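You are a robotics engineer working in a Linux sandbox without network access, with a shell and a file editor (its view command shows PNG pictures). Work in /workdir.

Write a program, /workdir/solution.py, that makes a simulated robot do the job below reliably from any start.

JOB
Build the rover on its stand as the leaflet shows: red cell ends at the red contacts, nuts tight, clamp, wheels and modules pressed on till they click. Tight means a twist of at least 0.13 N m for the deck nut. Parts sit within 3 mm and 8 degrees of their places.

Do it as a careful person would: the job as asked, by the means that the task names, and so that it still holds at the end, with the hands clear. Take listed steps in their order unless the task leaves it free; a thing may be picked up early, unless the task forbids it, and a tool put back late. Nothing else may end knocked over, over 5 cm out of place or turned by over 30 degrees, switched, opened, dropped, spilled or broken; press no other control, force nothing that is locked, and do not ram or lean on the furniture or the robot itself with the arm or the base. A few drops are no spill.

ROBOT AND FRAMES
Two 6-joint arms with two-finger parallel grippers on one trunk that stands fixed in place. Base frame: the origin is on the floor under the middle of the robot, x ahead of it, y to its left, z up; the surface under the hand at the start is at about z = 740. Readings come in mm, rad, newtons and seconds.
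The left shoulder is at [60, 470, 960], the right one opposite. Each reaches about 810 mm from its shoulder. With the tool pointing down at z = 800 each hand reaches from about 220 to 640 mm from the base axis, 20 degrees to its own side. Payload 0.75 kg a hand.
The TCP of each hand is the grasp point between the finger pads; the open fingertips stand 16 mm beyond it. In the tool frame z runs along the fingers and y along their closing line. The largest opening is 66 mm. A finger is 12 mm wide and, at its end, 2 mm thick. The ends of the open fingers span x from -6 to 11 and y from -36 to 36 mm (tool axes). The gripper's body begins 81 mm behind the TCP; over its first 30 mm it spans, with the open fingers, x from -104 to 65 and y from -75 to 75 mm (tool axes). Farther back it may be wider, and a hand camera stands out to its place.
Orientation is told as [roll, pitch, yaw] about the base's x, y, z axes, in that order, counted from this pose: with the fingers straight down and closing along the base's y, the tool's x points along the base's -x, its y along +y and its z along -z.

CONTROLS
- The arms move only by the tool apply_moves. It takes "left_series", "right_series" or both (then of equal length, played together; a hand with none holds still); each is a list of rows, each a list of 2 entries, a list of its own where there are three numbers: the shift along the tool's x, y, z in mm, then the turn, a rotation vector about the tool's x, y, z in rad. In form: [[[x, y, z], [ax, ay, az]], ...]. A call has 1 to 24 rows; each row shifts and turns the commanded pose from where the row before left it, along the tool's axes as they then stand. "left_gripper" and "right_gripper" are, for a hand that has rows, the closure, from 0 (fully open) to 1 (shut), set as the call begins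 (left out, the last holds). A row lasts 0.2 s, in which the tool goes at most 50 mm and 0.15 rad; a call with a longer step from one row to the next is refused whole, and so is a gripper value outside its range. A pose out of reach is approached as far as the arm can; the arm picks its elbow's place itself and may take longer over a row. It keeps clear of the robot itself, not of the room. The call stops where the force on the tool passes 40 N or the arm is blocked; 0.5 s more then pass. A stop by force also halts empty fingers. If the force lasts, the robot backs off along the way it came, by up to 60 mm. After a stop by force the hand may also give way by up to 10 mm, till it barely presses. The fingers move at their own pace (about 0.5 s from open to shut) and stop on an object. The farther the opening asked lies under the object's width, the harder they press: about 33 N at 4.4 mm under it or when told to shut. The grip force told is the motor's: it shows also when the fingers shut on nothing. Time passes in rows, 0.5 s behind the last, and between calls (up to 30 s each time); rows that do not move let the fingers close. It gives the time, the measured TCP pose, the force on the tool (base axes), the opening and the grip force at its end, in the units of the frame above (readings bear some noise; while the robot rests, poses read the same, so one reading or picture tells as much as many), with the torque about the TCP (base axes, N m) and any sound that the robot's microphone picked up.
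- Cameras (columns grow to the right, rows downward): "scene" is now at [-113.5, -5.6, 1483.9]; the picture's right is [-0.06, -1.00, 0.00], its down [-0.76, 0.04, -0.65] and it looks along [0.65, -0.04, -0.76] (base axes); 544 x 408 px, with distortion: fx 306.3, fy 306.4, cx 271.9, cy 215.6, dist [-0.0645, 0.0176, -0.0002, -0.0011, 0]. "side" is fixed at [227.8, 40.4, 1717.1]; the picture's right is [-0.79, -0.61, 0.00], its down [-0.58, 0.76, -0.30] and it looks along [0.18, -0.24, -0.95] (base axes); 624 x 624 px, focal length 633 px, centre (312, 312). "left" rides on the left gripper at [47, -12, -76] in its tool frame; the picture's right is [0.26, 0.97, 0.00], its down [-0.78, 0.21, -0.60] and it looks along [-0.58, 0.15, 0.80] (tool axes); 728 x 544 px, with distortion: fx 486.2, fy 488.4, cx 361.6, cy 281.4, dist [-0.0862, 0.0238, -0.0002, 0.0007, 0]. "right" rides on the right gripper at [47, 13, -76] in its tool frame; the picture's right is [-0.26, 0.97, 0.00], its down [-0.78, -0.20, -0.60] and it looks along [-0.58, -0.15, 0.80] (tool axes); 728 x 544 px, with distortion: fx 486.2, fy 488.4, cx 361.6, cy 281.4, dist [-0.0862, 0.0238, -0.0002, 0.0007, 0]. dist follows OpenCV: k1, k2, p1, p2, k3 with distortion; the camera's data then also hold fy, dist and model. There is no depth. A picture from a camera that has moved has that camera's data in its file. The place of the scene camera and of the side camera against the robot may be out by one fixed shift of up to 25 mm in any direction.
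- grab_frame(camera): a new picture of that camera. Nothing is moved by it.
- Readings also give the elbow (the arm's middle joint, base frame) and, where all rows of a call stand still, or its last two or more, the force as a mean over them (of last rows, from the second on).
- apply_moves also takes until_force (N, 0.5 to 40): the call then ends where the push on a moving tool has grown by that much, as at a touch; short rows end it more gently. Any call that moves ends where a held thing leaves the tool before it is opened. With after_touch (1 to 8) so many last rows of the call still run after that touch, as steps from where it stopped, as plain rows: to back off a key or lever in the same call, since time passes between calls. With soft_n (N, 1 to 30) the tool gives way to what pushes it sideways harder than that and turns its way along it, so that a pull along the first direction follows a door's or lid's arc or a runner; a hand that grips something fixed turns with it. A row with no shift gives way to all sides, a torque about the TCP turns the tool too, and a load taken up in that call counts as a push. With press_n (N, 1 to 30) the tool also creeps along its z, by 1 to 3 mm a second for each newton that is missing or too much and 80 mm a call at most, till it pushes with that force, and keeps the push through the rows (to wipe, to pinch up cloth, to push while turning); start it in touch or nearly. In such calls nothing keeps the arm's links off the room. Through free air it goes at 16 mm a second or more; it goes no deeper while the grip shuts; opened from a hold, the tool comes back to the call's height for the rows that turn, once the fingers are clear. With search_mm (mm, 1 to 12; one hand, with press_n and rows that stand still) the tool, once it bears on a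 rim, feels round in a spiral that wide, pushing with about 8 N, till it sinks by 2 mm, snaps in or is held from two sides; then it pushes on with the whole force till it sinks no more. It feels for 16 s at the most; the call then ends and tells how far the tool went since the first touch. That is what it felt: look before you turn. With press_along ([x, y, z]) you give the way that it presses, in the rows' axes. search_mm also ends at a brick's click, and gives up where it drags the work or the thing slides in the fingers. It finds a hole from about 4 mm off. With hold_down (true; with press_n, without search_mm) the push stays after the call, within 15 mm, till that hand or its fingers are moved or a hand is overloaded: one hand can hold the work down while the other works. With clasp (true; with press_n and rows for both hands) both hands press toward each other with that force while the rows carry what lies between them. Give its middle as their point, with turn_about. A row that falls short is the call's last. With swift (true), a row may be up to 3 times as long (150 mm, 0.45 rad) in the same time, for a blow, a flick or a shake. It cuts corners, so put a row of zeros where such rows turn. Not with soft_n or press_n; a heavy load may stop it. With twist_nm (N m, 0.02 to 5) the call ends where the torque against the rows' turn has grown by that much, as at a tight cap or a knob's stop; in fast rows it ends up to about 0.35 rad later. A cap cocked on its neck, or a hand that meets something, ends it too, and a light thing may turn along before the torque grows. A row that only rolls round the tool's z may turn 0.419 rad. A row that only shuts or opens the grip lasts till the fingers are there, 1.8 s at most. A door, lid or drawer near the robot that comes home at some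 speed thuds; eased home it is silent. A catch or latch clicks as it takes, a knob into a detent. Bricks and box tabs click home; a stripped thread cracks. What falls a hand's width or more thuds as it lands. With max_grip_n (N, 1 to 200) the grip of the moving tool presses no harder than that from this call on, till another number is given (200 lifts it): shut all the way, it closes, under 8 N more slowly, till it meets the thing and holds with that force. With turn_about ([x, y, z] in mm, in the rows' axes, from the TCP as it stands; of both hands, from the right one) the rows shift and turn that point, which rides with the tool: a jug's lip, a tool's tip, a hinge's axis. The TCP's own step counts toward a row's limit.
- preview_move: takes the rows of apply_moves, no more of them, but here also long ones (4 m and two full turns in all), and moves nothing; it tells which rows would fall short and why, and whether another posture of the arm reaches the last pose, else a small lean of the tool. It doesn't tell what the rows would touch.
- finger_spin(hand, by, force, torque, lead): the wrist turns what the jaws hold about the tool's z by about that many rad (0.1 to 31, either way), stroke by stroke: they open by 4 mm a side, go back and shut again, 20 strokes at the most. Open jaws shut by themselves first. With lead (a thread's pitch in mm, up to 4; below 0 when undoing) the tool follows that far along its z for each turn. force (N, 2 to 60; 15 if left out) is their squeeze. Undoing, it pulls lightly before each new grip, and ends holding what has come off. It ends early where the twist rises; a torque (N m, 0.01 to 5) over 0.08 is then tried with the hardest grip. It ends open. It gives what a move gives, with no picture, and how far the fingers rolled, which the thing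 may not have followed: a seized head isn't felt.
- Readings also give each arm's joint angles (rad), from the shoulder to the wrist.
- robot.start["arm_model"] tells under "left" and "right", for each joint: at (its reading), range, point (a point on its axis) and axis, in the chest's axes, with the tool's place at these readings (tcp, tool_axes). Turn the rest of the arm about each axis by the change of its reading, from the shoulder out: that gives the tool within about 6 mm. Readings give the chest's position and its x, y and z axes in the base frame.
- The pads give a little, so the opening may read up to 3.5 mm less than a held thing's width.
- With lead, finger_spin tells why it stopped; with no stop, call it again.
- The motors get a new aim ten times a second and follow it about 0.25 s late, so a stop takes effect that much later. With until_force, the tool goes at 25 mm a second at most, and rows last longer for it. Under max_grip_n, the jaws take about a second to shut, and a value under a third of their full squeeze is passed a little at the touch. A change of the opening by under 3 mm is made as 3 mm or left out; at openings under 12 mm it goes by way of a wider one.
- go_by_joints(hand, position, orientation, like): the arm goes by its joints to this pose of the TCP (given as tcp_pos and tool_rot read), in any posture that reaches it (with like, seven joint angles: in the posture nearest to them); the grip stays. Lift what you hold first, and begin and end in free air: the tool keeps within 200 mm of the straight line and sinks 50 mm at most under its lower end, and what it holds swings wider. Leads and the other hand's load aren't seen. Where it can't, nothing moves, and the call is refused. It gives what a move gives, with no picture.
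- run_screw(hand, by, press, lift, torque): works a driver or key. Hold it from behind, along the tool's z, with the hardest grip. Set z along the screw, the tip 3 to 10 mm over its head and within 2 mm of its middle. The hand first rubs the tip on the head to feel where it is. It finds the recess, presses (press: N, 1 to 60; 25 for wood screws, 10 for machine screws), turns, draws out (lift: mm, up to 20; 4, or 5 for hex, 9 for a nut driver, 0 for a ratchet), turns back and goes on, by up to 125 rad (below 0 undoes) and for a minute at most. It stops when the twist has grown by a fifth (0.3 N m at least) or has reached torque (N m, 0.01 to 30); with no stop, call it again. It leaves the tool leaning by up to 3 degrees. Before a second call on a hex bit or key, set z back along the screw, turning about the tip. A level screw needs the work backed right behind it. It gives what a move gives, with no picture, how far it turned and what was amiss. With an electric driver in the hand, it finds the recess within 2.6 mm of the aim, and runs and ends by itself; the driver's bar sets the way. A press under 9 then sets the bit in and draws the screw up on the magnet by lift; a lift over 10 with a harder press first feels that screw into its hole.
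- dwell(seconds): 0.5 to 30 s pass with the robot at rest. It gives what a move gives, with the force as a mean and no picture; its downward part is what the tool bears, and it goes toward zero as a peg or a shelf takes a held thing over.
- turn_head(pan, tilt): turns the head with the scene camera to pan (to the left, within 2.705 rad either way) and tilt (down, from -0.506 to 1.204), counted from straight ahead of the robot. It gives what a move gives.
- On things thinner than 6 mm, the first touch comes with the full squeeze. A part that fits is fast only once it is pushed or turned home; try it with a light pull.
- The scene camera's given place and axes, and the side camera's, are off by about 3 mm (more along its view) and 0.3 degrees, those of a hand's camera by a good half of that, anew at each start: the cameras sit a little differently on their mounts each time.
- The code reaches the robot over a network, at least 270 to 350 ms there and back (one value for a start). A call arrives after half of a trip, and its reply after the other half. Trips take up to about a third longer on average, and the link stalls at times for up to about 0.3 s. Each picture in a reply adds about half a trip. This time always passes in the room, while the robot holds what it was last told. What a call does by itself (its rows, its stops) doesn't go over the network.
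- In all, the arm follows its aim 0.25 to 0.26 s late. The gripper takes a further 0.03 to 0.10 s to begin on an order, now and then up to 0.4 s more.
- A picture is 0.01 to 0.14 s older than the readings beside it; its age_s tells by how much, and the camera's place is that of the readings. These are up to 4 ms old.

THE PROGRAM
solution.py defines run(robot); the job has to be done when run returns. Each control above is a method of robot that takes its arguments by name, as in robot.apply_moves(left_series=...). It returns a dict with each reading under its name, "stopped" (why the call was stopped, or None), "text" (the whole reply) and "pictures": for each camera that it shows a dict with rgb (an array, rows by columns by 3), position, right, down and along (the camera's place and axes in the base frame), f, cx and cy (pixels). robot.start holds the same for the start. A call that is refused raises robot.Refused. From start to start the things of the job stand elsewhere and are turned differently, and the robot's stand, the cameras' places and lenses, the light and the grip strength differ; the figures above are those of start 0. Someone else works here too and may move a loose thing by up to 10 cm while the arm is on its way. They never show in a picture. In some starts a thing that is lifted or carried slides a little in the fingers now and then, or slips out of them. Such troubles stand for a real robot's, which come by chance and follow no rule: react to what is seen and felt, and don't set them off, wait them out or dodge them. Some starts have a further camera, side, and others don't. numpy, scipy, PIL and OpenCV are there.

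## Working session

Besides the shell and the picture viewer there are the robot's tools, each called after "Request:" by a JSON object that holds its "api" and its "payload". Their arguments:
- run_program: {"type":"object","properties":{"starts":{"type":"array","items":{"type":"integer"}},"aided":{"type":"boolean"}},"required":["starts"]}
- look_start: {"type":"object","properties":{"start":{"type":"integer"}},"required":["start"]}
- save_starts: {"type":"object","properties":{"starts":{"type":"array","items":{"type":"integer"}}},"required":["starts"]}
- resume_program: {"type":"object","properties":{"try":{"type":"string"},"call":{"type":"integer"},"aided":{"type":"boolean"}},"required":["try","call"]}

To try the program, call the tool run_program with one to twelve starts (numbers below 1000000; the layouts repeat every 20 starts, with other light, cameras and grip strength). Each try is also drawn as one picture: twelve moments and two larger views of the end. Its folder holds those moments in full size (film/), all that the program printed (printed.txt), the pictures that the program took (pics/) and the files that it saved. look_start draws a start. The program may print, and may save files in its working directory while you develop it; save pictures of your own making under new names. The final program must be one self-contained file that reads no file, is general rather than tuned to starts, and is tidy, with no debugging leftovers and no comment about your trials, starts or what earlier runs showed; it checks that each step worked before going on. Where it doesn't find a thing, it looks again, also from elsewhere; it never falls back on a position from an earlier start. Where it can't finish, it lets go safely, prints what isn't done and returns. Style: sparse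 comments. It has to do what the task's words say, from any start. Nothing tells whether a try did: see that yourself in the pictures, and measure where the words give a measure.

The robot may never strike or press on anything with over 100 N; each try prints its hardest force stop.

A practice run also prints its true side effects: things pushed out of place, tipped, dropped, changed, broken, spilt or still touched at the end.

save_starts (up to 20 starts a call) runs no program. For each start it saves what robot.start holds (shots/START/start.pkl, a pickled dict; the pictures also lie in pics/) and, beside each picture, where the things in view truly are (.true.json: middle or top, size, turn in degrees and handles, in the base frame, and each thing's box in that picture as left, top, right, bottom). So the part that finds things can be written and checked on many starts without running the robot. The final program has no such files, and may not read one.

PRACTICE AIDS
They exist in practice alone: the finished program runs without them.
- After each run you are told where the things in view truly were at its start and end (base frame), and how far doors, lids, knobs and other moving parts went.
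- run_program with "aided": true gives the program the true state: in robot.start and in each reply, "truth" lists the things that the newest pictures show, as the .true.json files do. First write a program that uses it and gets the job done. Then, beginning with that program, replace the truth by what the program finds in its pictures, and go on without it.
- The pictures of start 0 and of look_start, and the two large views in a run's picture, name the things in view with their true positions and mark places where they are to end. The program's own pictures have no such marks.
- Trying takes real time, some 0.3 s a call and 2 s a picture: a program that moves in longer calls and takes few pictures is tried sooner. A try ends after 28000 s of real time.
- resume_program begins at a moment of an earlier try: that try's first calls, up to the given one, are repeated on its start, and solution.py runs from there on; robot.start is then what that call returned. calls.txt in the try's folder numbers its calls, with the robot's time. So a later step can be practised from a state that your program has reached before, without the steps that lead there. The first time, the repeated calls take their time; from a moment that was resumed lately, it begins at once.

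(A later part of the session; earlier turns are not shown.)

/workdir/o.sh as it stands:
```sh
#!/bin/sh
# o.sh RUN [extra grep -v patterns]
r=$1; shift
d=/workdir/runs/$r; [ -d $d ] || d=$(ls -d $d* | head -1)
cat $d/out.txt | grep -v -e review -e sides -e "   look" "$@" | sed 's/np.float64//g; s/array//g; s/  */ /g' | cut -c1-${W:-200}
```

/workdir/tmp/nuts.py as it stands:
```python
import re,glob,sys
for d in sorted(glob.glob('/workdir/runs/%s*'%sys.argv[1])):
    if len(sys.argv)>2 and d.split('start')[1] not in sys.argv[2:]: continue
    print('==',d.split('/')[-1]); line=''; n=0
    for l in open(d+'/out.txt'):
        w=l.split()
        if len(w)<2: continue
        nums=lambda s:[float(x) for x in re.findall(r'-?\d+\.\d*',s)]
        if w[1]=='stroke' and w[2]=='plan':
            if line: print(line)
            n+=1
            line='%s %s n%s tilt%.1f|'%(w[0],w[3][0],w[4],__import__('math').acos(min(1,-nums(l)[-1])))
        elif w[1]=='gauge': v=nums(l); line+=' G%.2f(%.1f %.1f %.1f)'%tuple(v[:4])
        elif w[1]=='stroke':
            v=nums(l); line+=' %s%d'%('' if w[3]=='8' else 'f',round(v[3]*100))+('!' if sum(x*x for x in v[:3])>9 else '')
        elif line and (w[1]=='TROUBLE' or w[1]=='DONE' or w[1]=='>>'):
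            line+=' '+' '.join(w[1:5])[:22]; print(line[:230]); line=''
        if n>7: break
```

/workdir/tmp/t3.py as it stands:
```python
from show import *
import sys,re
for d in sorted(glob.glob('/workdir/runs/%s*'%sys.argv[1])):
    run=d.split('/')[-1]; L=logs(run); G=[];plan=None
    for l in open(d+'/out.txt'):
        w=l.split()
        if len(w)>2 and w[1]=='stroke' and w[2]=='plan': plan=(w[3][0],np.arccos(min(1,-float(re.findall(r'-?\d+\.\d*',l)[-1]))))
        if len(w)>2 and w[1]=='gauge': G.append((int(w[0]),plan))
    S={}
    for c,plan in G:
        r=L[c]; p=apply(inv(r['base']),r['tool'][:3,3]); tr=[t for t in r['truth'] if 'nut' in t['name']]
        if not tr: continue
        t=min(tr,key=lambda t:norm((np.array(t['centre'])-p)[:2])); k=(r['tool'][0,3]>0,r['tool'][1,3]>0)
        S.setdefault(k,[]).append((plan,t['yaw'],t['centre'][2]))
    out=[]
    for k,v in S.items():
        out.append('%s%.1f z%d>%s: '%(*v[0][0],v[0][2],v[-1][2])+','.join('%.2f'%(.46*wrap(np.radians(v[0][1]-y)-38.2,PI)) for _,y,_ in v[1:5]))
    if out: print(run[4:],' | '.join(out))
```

Request:
{"api": "run_program", "payload": {"starts": [401,402,409,411,412,416,417,418,407,419,404,415], "aided": true}}

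```text
start 401: the program ran to its end; ended at 2662 s after 1322 calls; force stops 0; side effects: none; picture: runs/036_start401/film.png
truly, at the start (base frame, mm): gear motor middle [396.0, 109.0, 759.0], turned 167.0 degrees; rover cell middle [476.0, 110.0, 757.0], turned 10.0 degrees; gear motor middle [396.0, -189.0, 759.0], turned 13.0 degrees; rover cell middle [516.0, 110.0, 757.0], turned -170.0 degrees; deck spacer middle [502.0, -296.0, 765.0], turned -16.0 degrees; deck spacer middle [313.0, -373.0, 765.0], turned 0.0 degrees; deck spacer middle [452.0, -282.0, 765.0], turned 70.0 degrees; deck spacer middle [406.0, -441.0, 757.0], turned -56.0 degrees; rover deck middle [433.0, 235.0, 772.0], turned -90.0 degrees; rover wheel middle [322.0, 102.0, 774.0], turned 75.0 degrees; rover wheel middle [322.0, -182.0, 774.0], turned 106.0 degrees; motor clamp middle [493.0, -167.0, 753.0], turned 75.0 degrees; deck nut middle [362.0, -250.0, 754.0], turned -90.0 degrees; deck nut middle [350.0, -398.0, 750.0], turned -33.0 degrees; deck nut middle [314.0, -250.0, 754.0], turned -90.0 degrees; deck nut middle [314.0, -300.0, 754.0], turned -90.0 degrees
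truly, at the end (base frame, mm): gear motor middle [440.0, 10.0, 783.0], turned 90.0 degrees; rover cell middle [390.0, -39.0, 781.0], turned 179.0 degrees; gear motor middle [439.0, -89.0, 783.0], turned 89.0 degrees; rover cell middle [355.0, -38.0, 781.0], turned -1.0 degrees; deck spacer middle [485.0, -6.0, 789.0], turned -56.0 degrees; deck spacer middle [338.0, -82.0, 789.0], turned 98.0 degrees; deck spacer middle [485.0, -73.0, 789.0], turned -66.0 degrees; deck spacer middle [340.0, 6.0, 789.0], turned 94.0 degrees; rover deck middle [411.0, -40.0, 818.0], turned -91.0 degrees; rover wheel middle [456.0, 26.0, 783.0], turned 113.0 degrees; rover wheel middle [455.0, -105.0, 783.0], turned 61.0 degrees; motor clamp middle [456.0, -39.0, 799.0], turned 89.0 degrees; deck nut middle [484.0, -74.0, 815.0], turned 143.0 degrees; deck nut middle [339.0, 6.0, 815.0], turned 148.0 degrees; deck nut middle [485.0, -6.0, 815.0], turned 102.0 degrees; deck nut middle [338.0, -82.0, 815.0], turned -80.0 degrees
Once more: the clamp was not where it should be.
The rover is built.

start 402: the program ran to its end; ended at 3034 s after 1479 calls; force stops 0; side effects: none; picture: runs/036_start402/film.png
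truly, at the start (base frame, mm): gear motor middle [496.0, 59.0, 759.0], turned 167.0 degrees; rover cell middle [576.0, 60.0, 757.0], turned 3.0 degrees; gear motor middle [496.0, -239.0, 759.0], turned 13.0 degrees; rover cell middle [616.0, 60.0, 757.0], turned -177.0 degrees; deck spacer middle [628.0, -350.0, 765.0], turned -63.0 degrees; deck spacer middle [380.0, -396.0, 765.0], turned 78.0 degrees; deck spacer middle [378.0, -354.0, 765.0], turned -105.0 degrees; deck spacer middle [428.0, -395.0, 765.0], turned 165.0 degrees; rover deck middle [533.0, 185.0, 772.0], turned -90.0 degrees; rover wheel middle [422.0, 52.0, 774.0], turned 84.0 degrees; rover wheel middle [422.0, -232.0, 774.0], turned 96.0 degrees; motor clamp middle [597.0, -195.0, 753.0], turned 178.0 degrees; deck nut middle [548.0, -308.0, 754.0], turned 12.0 degrees; deck nut middle [467.0, -374.0, 754.0], turned 101.0 degrees; deck nut middle [414.0, -300.0, 754.0], turned -90.0 degrees; deck nut middle [414.0, -350.0, 754.0], turned -90.0 degrees
truly, at the end (base frame, mm): gear motor middle [540.0, -40.0, 783.0], turned 90.0 degrees; rover cell middle [455.0, -89.0, 781.0], turned 0.0 degrees; gear motor middle [539.0, -140.0, 783.0], turned 89.0 degrees; rover cell middle [490.0, -90.0, 781.0], turned 180.0 degrees; deck spacer middle [584.0, -124.0, 789.0], turned -74.0 degrees; deck spacer middle [439.0, -46.0, 789.0], turned -116.0 degrees; deck spacer middle [584.0, -56.0, 789.0], turned 171.0 degrees; deck spacer middle [438.0, -134.0, 789.0], turned -62.0 degrees; rover deck middle [511.0, -90.0, 818.0], turned -91.0 degrees; rover wheel middle [556.0, -24.0, 783.0], turned 177.0 degrees; rover wheel middle [555.0, -156.0, 783.0], turned 115.0 degrees; motor clamp middle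 [555.0, -90.0, 799.0], turned -91.0 degrees; deck nut middle [584.0, -124.0, 815.0], turned -50.0 degrees; deck nut middle [439.0, -45.0, 815.0], turned -177.0 degrees; deck nut middle [585.0, -56.0, 815.0], turned 144.0 degrees; deck nut middle [438.0, -133.0, 815.0], turned -174.0 degrees
Once more: stopped in row 5 (left hand): the held thing left the tool; the commanded pose is now the measured one.
Once more: the cell was not where it should be.
Once more: stopped in row 5 (right hand): the held thing left the tool; the commanded pose is now the measured one.
Once more: the spacer was not where it should be.
Once more: stopped in row 7 (right hand): the held thing left the tool; the commanded pose is now the measured one.
Once more: the nut was not where it should be.
The rover is built.

start 409: the program ran to its end; ended at 2955 s after 1467 calls; force stops 0; side effects: none; picture: runs/036_start409/film.png
truly, at the start (base frame, mm): gear motor middle [396.0, 9.0, 759.0], turned 167.0 degrees; rover cell middle [476.0, 10.0, 757.0], turned 13.0 degrees; gear motor middle [396.0, -289.0, 759.0], turned 13.0 degrees; rover cell middle [516.0, 10.0, 757.0], turned -167.0 degrees; deck spacer middle [535.0, -352.0, 765.0], turned -50.0 degrees; deck spacer middle [421.0, -536.0, 757.0], turned 98.0 degrees; deck spacer middle [497.0, -356.0, 765.0], turned -162.0 degrees; deck spacer middle [398.0, -500.0, 757.0], turned -52.0 degrees; rover deck middle [433.0, 135.0, 772.0], turned -90.0 degrees; rover wheel middle [322.0, 2.0, 774.0], turned 69.0 degrees; rover wheel middle [322.0, -282.0, 774.0], turned 114.0 degrees; motor clamp middle [516.0, -281.0, 753.0], turned -49.0 degrees; deck nut middle [338.0, -389.0, 754.0], turned 6.0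 degrees; deck nut middle [393.0, -408.0, 754.0], turned -38.0 degrees; deck nut middle [277.0, -333.0, 754.0], turned 11.0 degrees; deck nut middle [290.0, -409.0, 754.0], turned 85.0 degrees
truly, at the end (base frame, mm): gear motor middle [440.0, -89.0, 783.0], turned 90.0 degrees; rover cell middle [391.0, -138.0, 781.0], turned 180.0 degrees; gear motor middle [439.0, -189.0, 783.0], turned 90.0 degrees; rover cell middle [355.0, -138.0, 781.0], turned -180.0 degrees; deck spacer middle [485.0, -105.0, 789.0], turned 9.0 degrees; deck spacer middle [339.0, -95.0, 789.0], turned 25.0 degrees; deck spacer middle [484.0, -172.0, 789.0], turned -155.0 degrees; deck spacer middle [339.0, -183.0, 789.0], turned 154.0 degrees; rover deck middle [411.0, -139.0, 818.0], turned -90.0 degrees; rover wheel middle [456.0, -73.0, 783.0], turned 174.0 degrees; rover wheel middle [455.0, -205.0, 783.0], turned 89.0 degrees; motor clamp middle [455.0, -139.0, 799.0], turned -90.0 degrees; deck nut middle [485.0, -105.0, 815.0], turned -64.0 degrees; deck nut middle [484.0, -173.0, 815.0], turned 142.0 degrees; deck nut middle [338.0, -183.0, 815.0], turned -179.0 degrees; deck nut middle [339.0, -95.0, 815.0], turned -110.0 degrees
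Once more: the nut lay otherwise.
Once more: stopped in row 11 (right hand): the held thing left the tool; the commanded pose is now the measured one.
Once more: the range sensor was not where it should be.
The rover is built.

start 411: the program ran to its end; ended at 2814 s after 1362 calls; force stops 0; side effects: none; picture: runs/036_start411/film.png
truly, at the start (base frame, mm): gear motor middle [396.0, 159.0, 759.0], turned 167.0 degrees; rover cell middle [476.0, 160.0, 757.0], turned 8.0 degrees; gear motor middle [396.0, -139.0, 759.0], turned 13.0 degrees; rover cell middle [516.0, 160.0, 757.0], turned -172.0 degrees; deck spacer middle [499.0, -204.0, 765.0], turned -108.0 degrees; deck spacer middle [461.0, -400.0, 757.0], turned 30.0 degrees; deck spacer middle [516.0, -265.0, 765.0], turned -38.0 degrees; deck spacer middle [434.0, -254.0, 765.0], turned -9.0 degrees; rover deck middle [433.0, 285.0, 772.0], turned -90.0 degrees; rover wheel middle [322.0, 152.0, 774.0], turned 69.0 degrees; rover wheel middle [322.0, -132.0, 774.0], turned 113.0 degrees; motor clamp middle [494.0, -131.0, 753.0], turned 127.0 degrees; deck nut middle [362.0, -200.0, 754.0], turned -90.0 degrees; deck nut middle [313.0, -379.0, 746.0], turned 177.0 degrees; deck nut middle [280.0, -203.0, 754.0], turned 119.0 degrees; deck nut middle [295.0, -310.0, 754.0], turned -5.0 degrees
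truly, at the end (base frame, mm): gear motor middle [439.0, 59.0, 783.0], turned 91.0 degrees; rover cell middle [390.0, 10.0, 781.0], turned 178.0 degrees; gear motor middle [439.0, -40.0, 783.0], turned 90.0 degrees; rover cell middle [354.0, 9.0, 781.0], turned 1.0 degrees; deck spacer middle [484.0, -24.0, 789.0], turned -10.0 degrees; deck spacer middle [338.0, 54.0, 789.0], turned 59.0 degrees; deck spacer middle [339.0, -34.0, 789.0], turned -129.0 degrees; deck spacer middle [484.0, 44.0, 789.0], turned -26.0 degrees; rover deck middle [411.0, 10.0, 818.0], turned -90.0 degrees; rover wheel middle [455.0, 76.0, 783.0], turned 73.0 degrees; rover wheel middle [455.0, -56.0, 783.0], turned 90.0 degrees; motor clamp middle [455.0, 10.0, 799.0], turned -90.0 degrees; deck nut middle [484.0, -24.0, 815.0], turned 149.0 degrees; deck nut middle [338.0, 54.0, 815.0], turned -17.0 degrees; deck nut middle [484.0, 44.0, 815.0], turned -25.0 degrees; deck nut middle [338.0, -34.0, 815.0], turned -134.0 degrees
Once more: stopped in row 5 (left hand): the held thing left the tool; the commanded pose is now the measured one.
Once more: the cell was not where it should be.
Once more: stopped in row 5 (right hand): the held thing left the tool; the commanded pose is now the measured one.
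Once more: the spacer was not where it should be.
The rover is built.

start 412: the program ran to its end; ended at 2888 s after 1442 calls; force stops 0; side effects: none; picture: runs/036_start412/film.png
truly, at the start (base frame, mm): gear motor middle [446.0, 59.0, 759.0], turned 167.0 degrees; rover cell middle [526.0, 60.0, 757.0], turned 18.0 degrees; gear motor middle [446.0, -239.0, 759.0], turned 12.0 degrees; rover cell middle [566.0, 60.0, 757.0], turned -162.0 degrees; deck spacer middle [543.0, -285.0, 765.0], turned -22.0 degrees; deck spacer middle [434.0, -460.0, 757.0], turned 107.0 degrees; deck spacer middle [326.0, -320.0, 765.0], turned -90.0 degrees; deck spacer middle [507.0, -424.0, 765.0], turned 143.0 degrees; rover deck middle [483.0, 185.0, 772.0], turned -90.0 degrees; rover wheel middle [372.0, 52.0, 774.0], turned 81.0 degrees; rover wheel middle [372.0, -232.0, 774.0], turned 100.0 degrees; motor clamp middle [430.0, -175.0, 753.0], turned -6.0 degrees; deck nut middle [412.0, -300.0, 754.0], turned -90.0 degrees; deck nut middle [412.0, -350.0, 754.0], turned -90.0 degrees; deck nut middle [364.0, -300.0, 754.0], turned -90.0 degrees; deck nut middle [364.0, -387.0, 754.0], turned -91.0 degrees
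truly, at the end (base frame, mm): gear motor middle [489.0, -41.0, 783.0], turned 90.0 degrees; rover cell middle [440.0, -90.0, 781.0], turned 180.0 degrees; gear motor middle [488.0, -140.0, 783.0], turned 89.0 degrees; rover cell middle [404.0, -89.0, 781.0], turned 0.0 degrees; deck spacer middle [533.0, -124.0, 789.0], turned -72.0 degrees; deck spacer middle [388.0, -45.0, 789.0], turned -177.0 degrees; deck spacer middle [533.0, -57.0, 789.0], turned -7.0 degrees; deck spacer middle [387.0, -134.0, 789.0], turned -24.0 degrees; rover deck middle [460.0, -90.0, 818.0], turned -90.0 degrees; rover wheel middle [505.0, -25.0, 783.0], turned 174.0 degrees; rover wheel middle [504.0, -156.0, 783.0], turned 180.0 degrees; deck nut middle [533.0, -125.0, 815.0], turned 69.0 degrees; deck nut middle [534.0, -57.0, 815.0], turned 62.0 degrees; deck nut middle [387.0, -134.0, 815.0], turned -178.0 degrees; deck nut middle [388.0, -46.0, 815.0], turned -122.0 degrees; controller module middle [503.0, -90.0, 817.0], turned -90.0 degrees
Once more: stopped in row 5 (right hand): the held thing left the tool; the commanded pose is now the measured one.
Once more: the wheel was not where it should be.
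Once more: the nut was not where it should be.
The rover is built.

start 416: the program ran to its end; ended at 2995 s after 1532 calls; force stops 0; side effects: none; picture: runs/036_start416/film.png
truly, at the start (base frame, mm): gear motor middle [446.0, 159.0, 759.0], turned 167.0 degrees; rover cell middle [526.0, 160.0, 757.0], turned 5.0 degrees; gear motor middle [446.0, -139.0, 759.0], turned 13.0 degrees; rover cell middle [566.0, 160.0, 757.0], turned -175.0 degrees; deck spacer middle [502.0, -230.0, 765.0], turned -48.0 degrees; deck spacer middle [535.0, -245.0, 765.0], turned 0.0 degrees; deck spacer middle [571.0, -267.0, 765.0], turned 164.0 degrees; deck spacer middle [469.0, -389.0, 757.0], turned 7.0 degrees; rover deck middle [483.0, 285.0, 772.0], turned -90.0 degrees; rover wheel middle [372.0, 152.0, 774.0], turned 66.0 degrees; rover wheel middle [372.0, -132.0, 774.0], turned 116.0 degrees; motor clamp middle [560.0, -155.0, 753.0], turned -90.0 degrees; deck nut middle [412.0, -200.0, 754.0], turned -90.0 degrees; deck nut middle [414.0, -282.0, 754.0], turned 145.0 degrees; deck nut middle [362.0, -186.0, 754.0], turned -136.0 degrees; deck nut middle [349.0, -267.0, 754.0], turned 1.0 degrees
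truly, at the end (base frame, mm): gear motor middle [491.0, 60.0, 783.0], turned 90.0 degrees; rover cell middle [442.0, 11.0, 781.0], turned 179.0 degrees; gear motor middle [489.0, -39.0, 783.0], turned 89.0 degrees; rover cell middle [406.0, 12.0, 781.0], turned -1.0 degrees; deck spacer middle [535.0, -23.0, 789.0], turned -100.0 degrees; deck spacer middle [535.0, 45.0, 789.0], turned 155.0 degrees; deck spacer middle [389.0, -32.0, 789.0], turned 178.0 degrees; deck spacer middle [390.0, 56.0, 789.0], turned 143.0 degrees; rover deck middle [461.0, 10.0, 818.0], turned -91.0 degrees; rover wheel middle [507.0, 76.0, 783.0], turned 88.0 degrees; rover wheel middle [505.0, -55.0, 783.0], turned 67.0 degrees; motor clamp middle [506.0, 11.0, 799.0], turned -91.0 degrees; deck nut middle [535.0, -24.0, 815.0], turned -128.0 degrees; deck nut middle [390.0, 56.0, 815.0], turned -103.0 degrees; deck nut middle [535.0, 44.0, 815.0], turned 48.0 degrees; deck nut middle [389.0, -32.0, 815.0], turned 59.0 degrees
Once more: the nut was not where it should be.
Once more: the nut lay otherwise.
The rover is built.

start 417: the program ran to its end; ended at 2835 s after 1406 calls; force stops 0; side effects: none; picture: runs/036_start417/film.png
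truly, at the start (base frame, mm): gear motor middle [446.0, 9.0, 759.0], turned 167.0 degrees; rover cell middle [526.0, 10.0, 757.0], turned 7.0 degrees; gear motor middle [446.0, -289.0, 759.0], turned 13.0 degrees; rover cell middle [566.0, 10.0, 757.0], turned -173.0 degrees; deck spacer middle [546.0, -414.0, 765.0], turned -121.0 degrees; deck spacer middle [375.0, -474.0, 765.0], turned -40.0 degrees; deck spacer middle [504.0, -374.0, 765.0], turned 51.0 degrees; deck spacer middle [428.0, -542.0, 757.0], turned 162.0 degrees; rover deck middle [483.0, 135.0, 772.0], turned -90.0 degrees; rover wheel middle [372.0, 2.0, 774.0], turned 74.0 degrees; rover wheel middle [372.0, -282.0, 774.0], turned 108.0 degrees; motor clamp middle [548.0, -270.0, 753.0], turned 17.0 degrees; deck nut middle [412.0, -350.0, 754.0], turned -90.0 degrees; deck nut middle [445.0, -404.0, 754.0], turned -23.0 degrees; deck nut middle [341.0, -350.0, 754.0], turned -13.0 degrees; deck nut middle [333.0, -440.0, 754.0], turned -109.0 degrees
truly, at the end (base frame, mm): gear motor middle [491.0, -90.0, 783.0], turned 90.0 degrees; rover cell middle [441.0, -139.0, 781.0], turned 179.0 degrees; gear motor middle [489.0, -190.0, 783.0], turned 89.0 degrees; rover cell middle [405.0, -140.0, 781.0], turned 0.0 degrees; deck spacer middle [535.0, -106.0, 789.0], turned -165.0 degrees; deck spacer middle [388.0, -183.0, 789.0], turned -6.0 degrees; deck spacer middle [535.0, -175.0, 789.0], turned 81.0 degrees; deck spacer middle [389.0, -96.0, 789.0], turned -175.0 degrees; rover deck middle [461.0, -140.0, 818.0], turned -91.0 degrees; rover wheel middle [507.0, -74.0, 783.0], turned 177.0 degrees; rover wheel middle [505.0, -206.0, 783.0], turned 102.0 degrees; motor clamp middle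 [506.0, -140.0, 799.0], turned 89.0 degrees; deck nut middle [535.0, -106.0, 815.0], turned 174.0 degrees; deck nut middle [534.0, -174.0, 815.0], turned 101.0 degrees; deck nut middle [388.0, -183.0, 815.0], turned -120.0 degrees; deck nut middle [389.0, -95.0, 815.0], turned -180.0 degrees
Once more: the nut lay otherwise.
The rover is built.

start 418: the program ran to its end; ended at 3293 s after 1653 calls; force stops 0; side effects: none; picture: runs/036_start418/film.png
truly, at the start (base frame, mm): gear motor middle [546.0, 159.0, 759.0], turned 167.0 degrees; rover cell middle [626.0, 160.0, 757.0], turned 13.0 degrees; gear motor middle [546.0, -139.0, 759.0], turned 13.0 degrees; rover cell middle [666.0, 160.0, 757.0], turned -167.0 degrees; deck spacer middle [549.0, -204.0, 765.0], turned 166.0 degrees; deck spacer middle [509.0, -303.0, 765.0], turned 92.0 degrees; deck spacer middle [584.0, -180.0, 765.0], turned 8.0 degrees; deck spacer middle [532.0, -366.0, 746.0], turned -180.0 degrees; rover deck middle [583.0, 285.0, 772.0], turned -90.0 degrees; rover wheel middle [472.0, 152.0, 774.0], turned 78.0 degrees; rover wheel middle [472.0, -132.0, 774.0], turned 103.0 degrees; motor clamp middle [669.0, -122.0, 753.0], turned 103.0 degrees; deck nut middle [512.0, -200.0, 754.0], turned -90.0 degrees; deck nut middle [512.0, -250.0, 754.0], turned -90.0 degrees; deck nut middle [464.0, -200.0, 754.0], turned -90.0 degrees; deck nut middle [464.0, -250.0, 754.0], turned -90.0 degrees
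truly, at the end (base frame, mm): gear motor middle [559.0, 54.0, 783.0], turned 90.0 degrees; rover cell middle [510.0, 5.0, 781.0], turned 180.0 degrees; gear motor middle [559.0, -45.0, 783.0], turned 90.0 degrees; rover cell middle [474.0, 5.0, 781.0], turned 180.0 degrees; deck spacer middle [604.0, 38.0, 789.0], turned -42.0 degrees; deck spacer middle [458.0, -39.0, 789.0], turned 148.0 degrees; deck spacer middle [603.0, -30.0, 789.0], turned -100.0 degrees; deck spacer middle [458.0, 49.0, 789.0], turned -131.0 degrees; rover deck middle [531.0, 5.0, 818.0], turned -90.0 degrees; rover wheel middle [575.0, 70.0, 783.0], turned 73.0 degrees; rover wheel middle [574.0, -62.0, 783.0], turned 88.0 degrees; motor clamp middle [574.0, 4.0, 799.0], turned 90.0 degrees; deck nut middle [603.0, -30.0, 815.0], turned 99.0 degrees; deck nut middle [458.0, 49.0, 815.0], turned 117.0 degrees; deck nut middle [603.0, 38.0, 815.0], turned 140.0 degrees; deck nut middle [457.0, -39.0, 815.0], turned -100.0 degrees
Once more: the motor was not where it should be.
The rover is built.

start 407: the program ran to its end; ended at 2717 s after 1307 calls; force stops 0; side effects: none; picture: runs/036_start407/film.png
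truly, at the start (base frame, mm): gear motor middle [396.0, 109.0, 759.0], turned 167.0 degrees; rover cell middle [476.0, 110.0, 757.0], turned -2.0 degrees; gear motor middle [396.0, -189.0, 759.0], turned 13.0 degrees; rover cell middle [516.0, 110.0, 757.0], turned 178.0 degrees; deck spacer middle [526.0, -302.0, 765.0], turned 131.0 degrees; deck spacer middle [389.0, -378.0, 765.0], turned 84.0 degrees; deck spacer middle [414.0, -268.0, 765.0], turned 27.0 degrees; deck spacer middle [343.0, -384.0, 765.0], turned -55.0 degrees; rover deck middle [433.0, 235.0, 772.0], turned -90.0 degrees; rover wheel middle [322.0, 102.0, 774.0], turned 74.0 degrees; rover wheel middle [322.0, -182.0, 774.0], turned 106.0 degrees; motor clamp middle [521.0, -169.0, 753.0], turned -107.0 degrees; deck nut middle [380.0, -278.0, 754.0], turned 2.0 degrees; deck nut middle [380.0, -342.0, 754.0], turned -137.0 degrees; deck nut middle [292.0, -247.0, 754.0], turned 36.0 degrees; deck nut middle [314.0, -300.0, 754.0], turned -90.0 degrees
truly, at the end (base frame, mm): gear motor middle [441.0, 10.0, 783.0], turned 90.0 degrees; rover cell middle [391.0, -39.0, 781.0], turned 179.0 degrees; rover cell middle [355.0, -38.0, 781.0], turned -1.0 degrees; deck spacer middle [485.0, -6.0, 789.0], turned 168.0 degrees; deck spacer middle [339.0, -83.0, 789.0], turned -170.0 degrees; deck spacer middle [485.0, -75.0, 789.0], turned 39.0 degrees; deck spacer middle [339.0, 5.0, 789.0], turned 112.0 degrees; rover deck middle [412.0, -40.0, 818.0], turned -91.0 degrees; rover wheel middle [457.0, 26.0, 783.0], turned 116.0 degrees; rover wheel middle [455.0, -105.0, 783.0], turned 89.0 degrees; motor clamp middle [456.0, -40.0, 799.0], turned -91.0 degrees; deck nut middle [485.0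, -74.0, 815.0], turned 157.0 degrees; deck nut middle [340.0, 5.0, 815.0], turned 63.0 degrees; deck nut middle [486.0, -6.0, 815.0], turned -143.0 degrees; deck nut middle [339.0, -83.0, 815.0], turned -130.0 degrees; controller module middle [455.0, -40.0, 817.0], turned -91.0 degrees
Once more: no room round the controller.
Once more: stopped in row 2 (left hand): the held thing left the tool; the commanded pose is now the measured one.
The rover is built.

start 419: the program ran to its end; ended at 2773 s after 1337 calls; force stops 0; side effects: none; picture: runs/036_start419/film.png
truly, at the start (base frame, mm): gear motor middle [446.0, 109.0, 759.0], turned 167.0 degrees; rover cell middle [526.0, 110.0, 757.0], turned 9.0 degrees; gear motor middle [446.0, -189.0, 759.0], turned 13.0 degrees; rover cell middle [566.0, 110.0, 757.0], turned -171.0 degrees; deck spacer middle [563.0, -345.0, 765.0], turned 55.0 degrees; deck spacer middle [419.0, -397.0, 757.0], turned 45.0 degrees; deck spacer middle [575.0, -297.0, 765.0], turned -31.0 degrees; deck spacer middle [479.0, -443.0, 757.0], turned -158.0 degrees; rover deck middle [483.0, 235.0, 772.0], turned -90.0 degrees; rover wheel middle [372.0, 102.0, 774.0], turned 67.0 degrees; rover wheel middle [372.0, -182.0, 774.0], turned 116.0 degrees; motor clamp middle [530.0, -180.0, 753.0], turned -70.0 degrees; deck nut middle [435.0, -248.0, 754.0], turned 3.0 degrees; deck nut middle [470.0, -398.0, 750.0], turned -12.0 degrees; deck nut middle [375.0, -247.0, 754.0], turned -15.0 degrees; deck nut middle [379.0, -399.0, 748.0], turned 78.0 degrees
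truly, at the end (base frame, mm): gear motor middle [490.0, 9.0, 783.0], turned 90.0 degrees; rover cell middle [440.0, -40.0, 781.0], turned 179.0 degrees; gear motor middle [489.0, -90.0, 783.0], turned 89.0 degrees; rover cell middle [405.0, -39.0, 781.0], turned -1.0 degrees; deck spacer middle [535.0, -7.0, 789.0], turned 26.0 degrees; deck spacer middle [387.0, -83.0, 789.0], turned 138.0 degrees; deck spacer middle [534.0, -75.0, 789.0], turned -6.0 degrees; deck spacer middle [389.0, 5.0, 789.0], turned -23.0 degrees; rover deck middle [461.0, -40.0, 818.0], turned -91.0 degrees; rover wheel middle [506.0, 25.0, 783.0], turned 75.0 degrees; rover wheel middle [505.0, -106.0, 783.0], turned 81.0 degrees; motor clamp middle [505.0, -41.0, 799.0], turned -91.0 degrees; deck nut middle [534.0, -75.0, 815.0], turned -92.0 degrees; deck nut middle [389.0, 5.0, 815.0], turned 35.0 degrees; deck nut middle [535.0, -7.0, 815.0], turned -179.0 degrees; deck nut middle [388.0, -83.0, 815.0], turned 98.0 degrees
The rover is built.

start 404: the program ran to its end; ended at 2719 s after 1360 calls; force stops 0; side effects: none; picture: runs/036_start404/film.png
truly, at the start (base frame, mm): gear motor middle [446.0, 9.0, 759.0], turned 167.0 degrees; rover cell middle [526.0, 10.0, 757.0], turned 7.0 degrees; gear motor middle [446.0, -289.0, 759.0], turned 13.0 degrees; rover cell middle [566.0, 10.0, 757.0], turned -173.0 degrees; deck spacer middle [575.0, -411.0, 765.0], turned -119.0 degrees; deck spacer middle [510.0, -545.0, 757.0], turned -134.0 degrees; deck spacer middle [499.0, -327.0, 765.0], turned -128.0 degrees; deck spacer middle [427.0, -473.0, 765.0], turned -62.0 degrees; rover deck middle [483.0, 135.0, 772.0], turned -90.0 degrees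; rover wheel middle [372.0, 2.0, 774.0], turned 71.0 degrees; rover wheel middle [372.0, -282.0, 774.0], turned 111.0 degrees; motor clamp middle [560.0, -305.0, 753.0], turned -90.0 degrees; deck nut middle [412.0, -350.0, 754.0], turned -90.0 degrees; deck nut middle [429.0, -556.0, 746.0], turned 88.0 degrees; deck nut middle [364.0, -350.0, 754.0], turned -90.0 degrees; deck nut middle [335.0, -475.0, 754.0], turned 80.0 degrees
truly, at the end (base frame, mm): gear motor middle [490.0, -90.0, 783.0], turned 90.0 degrees; rover cell middle [441.0, -138.0, 781.0], turned 179.0 degrees; rover cell middle [405.0, -138.0, 781.0], turned -1.0 degrees; deck spacer middle [535.0, -105.0, 789.0], turned -51.0 degrees; deck spacer middle [389.0, -94.0, 789.0], turned 81.0 degrees; deck spacer middle [534.0, -173.0, 789.0], turned -82.0 degrees; deck spacer middle [388.0, -182.0, 789.0], turned 91.0 degrees; rover deck middle [461.0, -138.0, 818.0], turned -91.0 degrees; rover wheel middle [506.0, -74.0, 783.0], turned 177.0 degrees; rover wheel middle [505.0, -205.0, 783.0], turned 126.0 degrees; motor clamp middle [506.0, -140.0, 799.0], turned -91.0 degrees; deck nut middle [534.0, -174.0, 815.0], turned 102.0 degrees; deck nut middle [389.0, -94.0, 815.0], turned -113.0 degrees; deck nut middle [535.0, -106.0, 815.0], turned 146.0 degrees; deck nut middle [388.0, -182.0, 815.0], turned -43.0 degrees; controller module middle [504.0, -139.0, 817.0], turned -91.0 degrees
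The rover is built.

start 415: the program ran to its end; ended at 2689 s after 1308 calls; force stops 0; side effects: none; picture: runs/036_start415/film.png
truly, at the start (base frame, mm): gear motor middle [396.0, 109.0, 759.0], turned 167.0 degrees; rover cell middle [476.0, 110.0, 757.0], turned 0.0 degrees; gear motor middle [396.0, -189.0, 759.0], turned 13.0 degrees; rover cell middle [516.0, 110.0, 757.0], turned 180.0 degrees; deck spacer middle [510.0, -311.0, 765.0], turned 12.0 degrees; deck spacer middle [299.0, -354.0, 765.0], turned 105.0 degrees; deck spacer middle [440.0, -239.0, 765.0], turned 65.0 degrees; deck spacer middle [458.0, -351.0, 765.0], turned 144.0 degrees; rover deck middle [433.0, 235.0, 772.0], turned -90.0 degrees; rover wheel middle [322.0, 102.0, 774.0], turned 71.0 degrees; rover wheel middle [322.0, -182.0, 774.0], turned 109.0 degrees; motor clamp middle [532.0, -205.0, 753.0], turned 99.0 degrees; deck nut middle [362.0, -250.0, 754.0], turned -90.0 degrees; deck nut middle [396.0, -293.0, 754.0], turned -111.0 degrees; deck nut middle [305.0, -222.0, 754.0], turned -59.0 degrees; deck nut middle [303.0, -313.0, 754.0], turned 118.0 degrees
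truly, at the end (base frame, mm): gear motor middle [440.0, 10.0, 783.0], turned 90.0 degrees; rover cell middle [390.0, -38.0, 781.0], turned 179.0 degrees; gear motor middle [439.0, -89.0, 783.0], turned 89.0 degrees; rover cell middle [354.0, -38.0, 781.0], turned -1.0 degrees; deck spacer middle [485.0, -6.0, 789.0], turned 40.0 degrees; deck spacer middle [338.0, -83.0, 789.0], turned 62.0 degrees; deck spacer middle [485.0, -73.0, 789.0], turned -69.0 degrees; deck spacer middle [339.0, 5.0, 789.0], turned -67.0 degrees; rover deck middle [411.0, -40.0, 818.0], turned -91.0 degrees; rover wheel middle [456.0, 26.0, 783.0], turned 99.0 degrees; rover wheel middle [455.0, -105.0, 783.0], turned 87.0 degrees; motor clamp middle [455.0, -39.0, 799.0], turned -91.0 degrees; deck nut middle [484.0, -74.0, 815.0], turned 102.0 degrees; deck nut middle [338.0, -82.0, 815.0], turned -118.0 degrees; deck nut middle [485.0, -6.0, 815.0], turned 11.0 degrees; deck nut middle [339.0, 6.0, 815.0], turned 12.0 degrees
Once more: stopped in row 5 (right hand): the held thing left the tool; the commanded pose is now the measured one.
Once more: the spacer was not where it should be.
Once more: stopped in row 6 (right hand): the held thing left the tool; the commanded pose is now the measured one.
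Once more: the nut was not where it should be.
The rover is built.
```

```bash
cd /workdir; ./py tmp/t3.py 036 | cut -c1-220; for r in runs/036_start*; do echo $r clicks $(grep -o -i -e "snap" -e "click" $r/out.txt | wc -l) pops $(grep -o -i -e "pop" $r/out.txt | wc -l) strayed $(grep -c strayed $r/out.txt) other: $(grep "heard" $r/out.txt | grep -v -i -e snap -e click | sed 's/.*heard//' | cut -c1-50 | tr '\n' ' '); done; grep -h -e "seated" runs/036_start*/out.txt | wc -l
```

```text
start401 r0.0 z820>815.0: 0.07 | r0.5 z820>815.0: 0.06 | r0.0 z820>815.0: 0.05 | l0.0 z820>815.0: 0.03
start402 r0.4 z820>815.0: 0.12 | r0.7 z820>815.0: 0.19 | r0.0 z820>815.0: 0.08 | r0.0 z820>815.0: 0.10
start404 r0.0 z820>815.0: 0.04 | r0.2 z820>815.0: 0.07 | r0.0 z820>815.0: 0.01 | r0.0 z820>815.0: 0.07
start407 r0.2 z820>815.0: 0.16 | r0.5 z820>815.0: 0.03 | r0.0 z820>815.0: 0.04 | l0.0 z820>815.0: 0.03
start409 r0.0 z820>815.0: 0.05 | r0.0 z820>815.0: 0.05 | r0.0 z820>815.0: 0.03 | r0.0 z820>815.0: 0.05
start411 r0.4 z820>815.0: 0.08 | l0.3 z820>815.0: 0.11 | r0.0 z820>815.0: 0.11 | l0.0 z820>815.0: 0.10
start412 r0.2 z820>815.0: 0.07 | r0.5 z820>815.0: 0.51 | r0.0 z820>815.0: 0.04 | r0.0 z820>815.0: 0.01
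start415 r0.2 z820>815.0: 0.07 | r0.5 z820>815.0: 0.06 | r0.0 z820>815.0: 0.17 | l0.0 z820>815.0: 0.07
start416 r0.5 z820>815.0: 0.04 | l0.5 z820>815.0: 0.07 | r0.0 z820>815.0: 0.01 | l0.0 z820>815.0: 0.03
start417 r0.0 z820>815.0: 0.03 | r0.2 z820>815.0: 0.19 | r0.0 z820>815.0: 0.05 | r0.0 z820>815.0: 0.03
start418 r0.6 z820>815.0: 0.11 | l0.6 z820>815.0: 0.09 | r0.0 z820>815.0: 0.08 | l0.0 z820>815.0: 0.28
start419 r0.4 z820>815.0: 0.03 | r0.7 z820>815.0: 0.13 | r0.0 z820>815.0: 0.06 | l0.0 z820>815.0: 0.08
runs/036_start401 clicks 7 pops 0 strayed 4 other:
runs/036_start402 clicks 7 pops 0 strayed 10 other:
runs/036_start404 clicks 7 pops 0 strayed 1 other:
runs/036_start407 clicks 7 pops 0 strayed 0 other:
runs/036_start409 clicks 7 pops 0 strayed 0 other:
runs/036_start411 clicks 8 pops 1 strayed 4 other: : pop']
runs/036_start412 clicks 7 pops 0 strayed 0 other:
runs/036_start415 clicks 7 pops 0 strayed 6 other:
runs/036_start416 clicks 7 pops 0 strayed 12 other:
runs/036_start417 clicks 7 pops 0 strayed 6 other:
runs/036_start418 clicks 7 pops 0 strayed 5 other:
runs/036_start419 clicks 7 pops 0 strayed 6 other:
252
```

View /workdir/runs/036_start402/film.png

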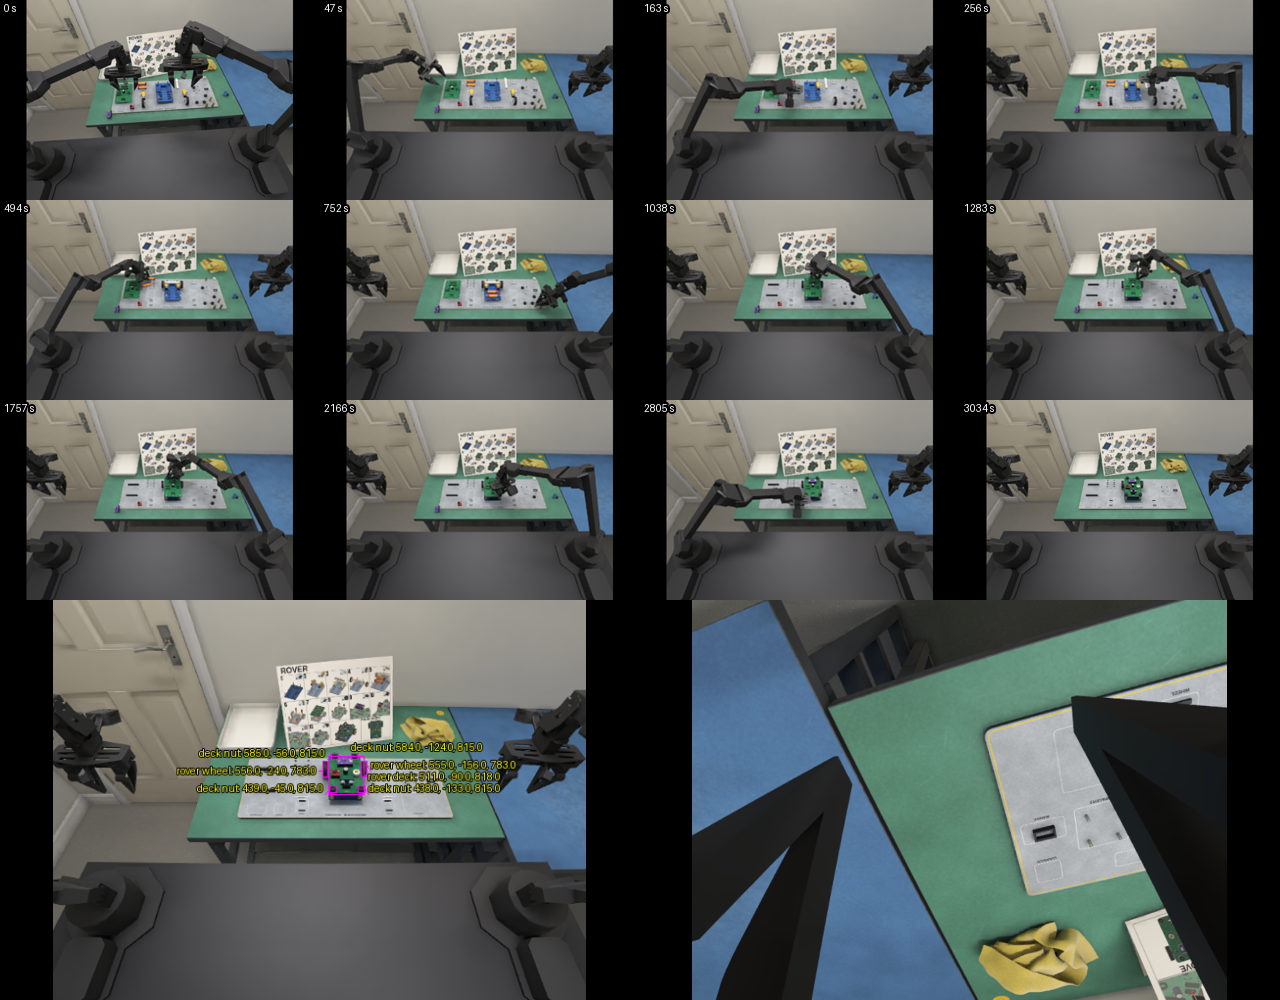

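```bash
cd /workdir && ./py tmp/t3.py 035 | cut -c1-220; python3 tmp/nuts.py 036 401 404 409 416 412 | cut -c1-200; grep -A9 -m2 "stroke plan" runs/036_start416/out.txt | head -0; W=130 ./o.sh 036_start416 | awk '/stroke plan/{n++} n==3' | head -32
```

```text
start300 r0.0 z820>815.0: 0.07 | r0.2 z820>815.0: 0.07 | r0.0 z820>815.0: 0.06 | r0.0 z820>815.0: 0.07
start303 l0.4 z820>815.0: 0.04 | l0.0 z820>815.0: 0.06 | l0.0 z820>815.0: 0.04 | l0.0 z820>815.0: 0.03
start304 r0.0 z820>815.0: 0.07 | r0.2 z820>815.0: 0.11 | r0.0 z820>815.0: 0.07 | r0.0 z820>815.0: -0.50,-0.64,-0.36
start305 r0.4 z820>815.0: 0.18 | r0.7 z820>815.0: 0.07 | r0.0 z820>815.0: 0.07 | l0.0 z820>815.0: 0.05
start306 r0.5 z820>815.0: 0.06 | r0.7 z820>815.0: 0.03 | r0.0 z820>815.0: 0.05 | r0.0 z820>815.0: 0.15
start307 r0.2 z820>815.0: 0.03 | l0.5 z820>815.0: 0.13
start308 r0.0 z820>815.0: 0.06 | r0.3 z820>815.0: 0.05 | r0.0 z820>815.0: 0.03 | r0.0 z820>815.0: 0.64
start310 r0.6 z820>815.0: 0.33 | l0.6 z820>815.0: 0.06 | r0.0 z820>815.0: 0.02 | l0.0 z820>815.0: 0.04
start313 r0.5 z820>815.0: 0.03 | l0.7 z820>815.0: 0.07 | r0.0 z820>815.0: 0.06 | l0.0 z820>815.0: 0.03
start314 l0.6 z820>815.0: 0.11 | l0.3 z820>815.0: 0.06 | l0.0 z820>815.0: 0.08 | l0.0 z820>815.0: 0.06
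start315 r0.0 z820>815.0: 0.06 | r0.5 z820>815.0: 0.04 | r0.0 z820>815.0: 0.34,0.05,0.36 | l0.0 z820>815.0: 0.06
== 036_start401
534 r n52 tilt0.0| G0.50(0.1 -0.2 0.2) 3 0 6 2 5 4 0 f9 f11 f9 f18 f24! f20 f17 f18 G0.44(0.3 1.5 0.4) DONE nut
689 r n19 tilt0.5| G0.50(0.2 -0.4 0.3) -4! -10 -4 0 -4 -7 -2 3 2 -2 2 2 -3 2 3 4 0 3 3 f2 f18 f15 f15 f21 f20 f17 f12 G0.52(0.1 -0.1 0.4) DONE nut
827 r n52 tilt0.0| G0.49(0.1 0.1 0.2) 2 2 8 2 2 0 10 f17 f19 f15 f6 f7 f10 f12 f14 f13 f16 f15 f14 f8 f12 f16 f15 f16 G0.46(0.0 -0.0 0.5) DONE nut
1012 l n52 tilt0.0| G0.53(-0.0 0.1 0.2) 3 2 4 -2 1 2 7 f20 f20 f12 f18 f14 f18 f16 f7 G0.48(-0.0 -0.0 0.1) DONE nut
== 036_start404
544 r n52 tilt0.0| G0.45(-0.1 -0.1 0.2) 4 3 1 1 1 4 7 f12 f20 f24 f24 f21 f25 f17! f21 G0.44(0.6 -0.0 0.4) DONE nut
682 r n23 tilt0.2| G0.51(0.2 0.1 0.1) 1 0 6! 5 0 3 1! 0 0! -1 -2 1 -1 0 3 3 f3 f13 f16 f21 f5 f9 f7 f11 f10 f13 f13 f14 f19 f16 G0.50(0.1 -0.1 0.2) DONE nut
871 r n52 tilt0.0| G0.45(-0.4 0.1 0.4) 2 7 3 3 -3 7 9 f10 f22 f24 f21 f19 f20 f18 f16 G0.42(0.1 0.0 0.4) DONE nut
1021 r n52 tilt0.0| G0.55(-0.1 0.1 0.4) 7 2 5 0 1 3 8 f17 f9 f10 f16 f13 f12 f12 f15 f11 f12 f15 f13 f19 f18 G0.53(0.0 -0.1 0.4) DONE nut
== 036_start409
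625 r n52 tilt0.0| G0.47(0.4 -1.4 0.2) 6 2 5 0 8 4 12! f14 f12 f14 f16! f16! f28! f22 f21 G0.42(1.1 0.6 0.3) DONE nut
850 r n52 tilt0.0| G0.48(-0.4 0.6 0.2) 4 -3 -1 -2 2 2 6 f12 f21 f19 f18 f17 f21 f18 f18 G0.46(0.3 0.1 0.5) DONE nut
999 r n53 tilt0.0| G0.48(-0.2 0.0 0.2) -1 1 8 -1 4 -1 10 f14 f16 f27 f22 f25 f25 f18 f20 G0.42(0.1 -0.1 0.6) DONE nut
1148 r n52 tilt0.0| G0.54(-0.0 0.2 0.3) -1 1 2 6 2 3 5 f13 f14 f17 f14 f14 f14 f13 f19 f15 f16 f20 G0.51(0.1 -0.2 0.4) DONE nut
== 036_start412
664 r n29 tilt0.2| G0.51(-0.1 -0.2 0.2) -1 3 0 4 5 4 4 1 8 -2 -3 3 f10 f9 f14 f19 f15 f18 f18 f16 G0.49(0.2 1.4 0.6) DONE nut
823 r n20 tilt0.5| G0.48(0.1 -0.4 0.3) 1 -4 -4 -3 -4 0 -3 -6 -3 -3 1 2 -5 -6 -3 -3 -7 -6 f-10 f-4 f-2 f6 f14 f14 f11 f9 G0.47(-0.1 0.2 0.4) DONE nut
998 r n52 tilt0.0| G0.47(-0.3 0.3 0.4) 1 5 1 4 5 -1 5 f13 f21 f19 f21 f25 f20 f22 f24 G0.45(0.0 0.0 0.4) DONE nut
1136 r n52 tilt0.0| G0.57(-0.0 0.3 0.4) -1 4 0 4 0 4 6 f22 f22! f18 f11 f17 f22 f17 f19 G0.55(0.0 -0.1 0.5) DONE nut
== 036_start416
585 r n15 tilt0.5| G0.49(0.2 -0.2 0.4) -4 4 -1 0 0 -1 -2 -2 -9 -6 -6 -3 1 -5 -7 -4 -3 -1 -2 -5 -5 -11 -3 -4 f-1 f3 f16 f18 f14 f14 f14 f14! G0.47(1.1 0.8 0.5) DONE nut
791 l n18 tilt0.5| G0.44(0.4 -0.6 0.3) -3! 2! -3 -5 -2! -5 -3 -2 -2 -3 -1 -4 -5 0 -3 -2! 0 -4 -6 -4 f-6 f2 f9 f13 f1 f10 f11 f10 f8 f9 f9 f17 f12 f13 G0.43(-0.4 0.1 0.5) DONE nut
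986 r n52 tilt0.0| G0.47(0.2 -0.4 0.2) 4 4 5 3 2 1 6 f12 f20 f21 f20! f15! f19! f17! f19! G0.44(0.2 -0.1 0.5) DONE nut
1133 l n52 tilt0.0| G0.55(0.3 0.1 0.2) 1 6 -3 1 1 2 5 f11 f25 f24 f19 f19 f17 f23 f20 G0.52(0.0 -0.1 0.3) DONE nut
986 stroke plan right 52 [ 0. 0. -1.]
992 gauge 215 0.47 [ 0.2 -0.39 0.16]
997 pressed [ 0.02 0.79 -0.74] -0.006097593175315127 [-1. 0.4 -0.1]
998 pressed [ 0.03 0.86 -0.7 ] -0.005238945841960302 [0.6 1.4 0.5]
999 pressed [ 0.1 0.53 -0.62] -0.0046166442698259156 [1.5 1.4 1.8]
1000 pressed [ 0.32 0.64 -0.69] -0.002031424905212457 [0.6 2. 6.3]
1001 pressed [ 0.21 0.7 -0.64] -0.009609391138422133 [-3.7 -4.7 2.2]
1002 pressed [ 0.23 0.65 -0.69] -0.004055091508166244 [-2.4 -2.2 0.6]
1003 pressed [ 0.25 0.51 -0.66] -0.0034628498874688493 [-0.7 -0.9 -1.8]
1005 strayed [-0.63 2.28 -0.58]
1006 strayed [-0.7 2.2 -0.56]
1007 strayed [-0.76 2.04 -0.34]
1008 stroke 51 8 [-0.75 1.96 -0.34] twist 0.037 w 21.1 [-0.8 -0.3 -2.5]
1014 pressed [-0.77 0.64 -0.2 ] -0.004324246134281032 [3.6 5.2 2. ]
1015 pressed [-0.6 0.23 -0.26] -0.004235880455237021 [-3.7 -5.9 4. ]
1016 pressed [-0.62 0.2 -0.22] -0.005722676972164445 [-1.2 -1.2 1.3]
1017 pressed [-0.43 0.18 -0.07] -0.003953127054569554 [1.2 0.3 2.4]
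1018 pressed [-0.34 0.27 -0.15] -0.0031205308879677525 [-2.8 -2.9 2.2]
1019 pressed [-0.45 0.22 -0.04] -0.008884807451859402 [-2.1 -3.1 3.7]
1020 pressed [-0.39 0.19 -0.2 ] -0.010509834534254017 [-1.9 -2.5 4.5]
1022 stroke 51 8 [-0.97 1.52 -0.08] twist 0.040 w 21.1 [1.7 2.3 3.5]
1029 stroke 51 8 [-0.8 2.03 0.39] twist 0.053 w 21.3 [1.3 1.3 1. ]
1038 stroke 51 8 [-0.88 1.24 -0.39] twist 0.028 w 21.3 [2.7 3.5 4.1]
1047 stroke 51 8 [-0.86 1. -0.69] twist 0.017 w 21.3 [2.3 4. 2.9]
1054 stroke 51 8 [-1.38 0.07 0.19] twist 0.008 w 21.1 [-2.3 -2.2 -1.1]
1060 stroke 29 8 [ 0.24 -0.27 0.77] twist 0.062 w 20.8 [-0.9 -0.8 0.4]
1064 stroke 4 23 [-0.55 0.88 -0.1 ] twist 0.121 w 20.5 [-0.6 -0.4 -0.4]
1070 stroke 4 23 [0.13 0.97 0.26] twist 0.199 w 20.8 [1.1 1.7 0.3]
1073 stroke 4 23 [-2.22 1.41 0.44] twist 0.209 w 20.8 [-1.7 -1.1 0. ]
1079 stroke 4 23 [-3.72 1.55 1.17] twist 0.198 w 20.8 [-1.8 -1.2 -0.3]
1082 stroke 4 23 [-2.57 2.21 3.1 ] twist 0.146 w 20.8 [-0.8 -0.4 -1.9]
1086 stroke 4 23 [-2.62 1.92 1.86] twist 0.188 w 20.8 [-1.5 -1.1 0.3]
```

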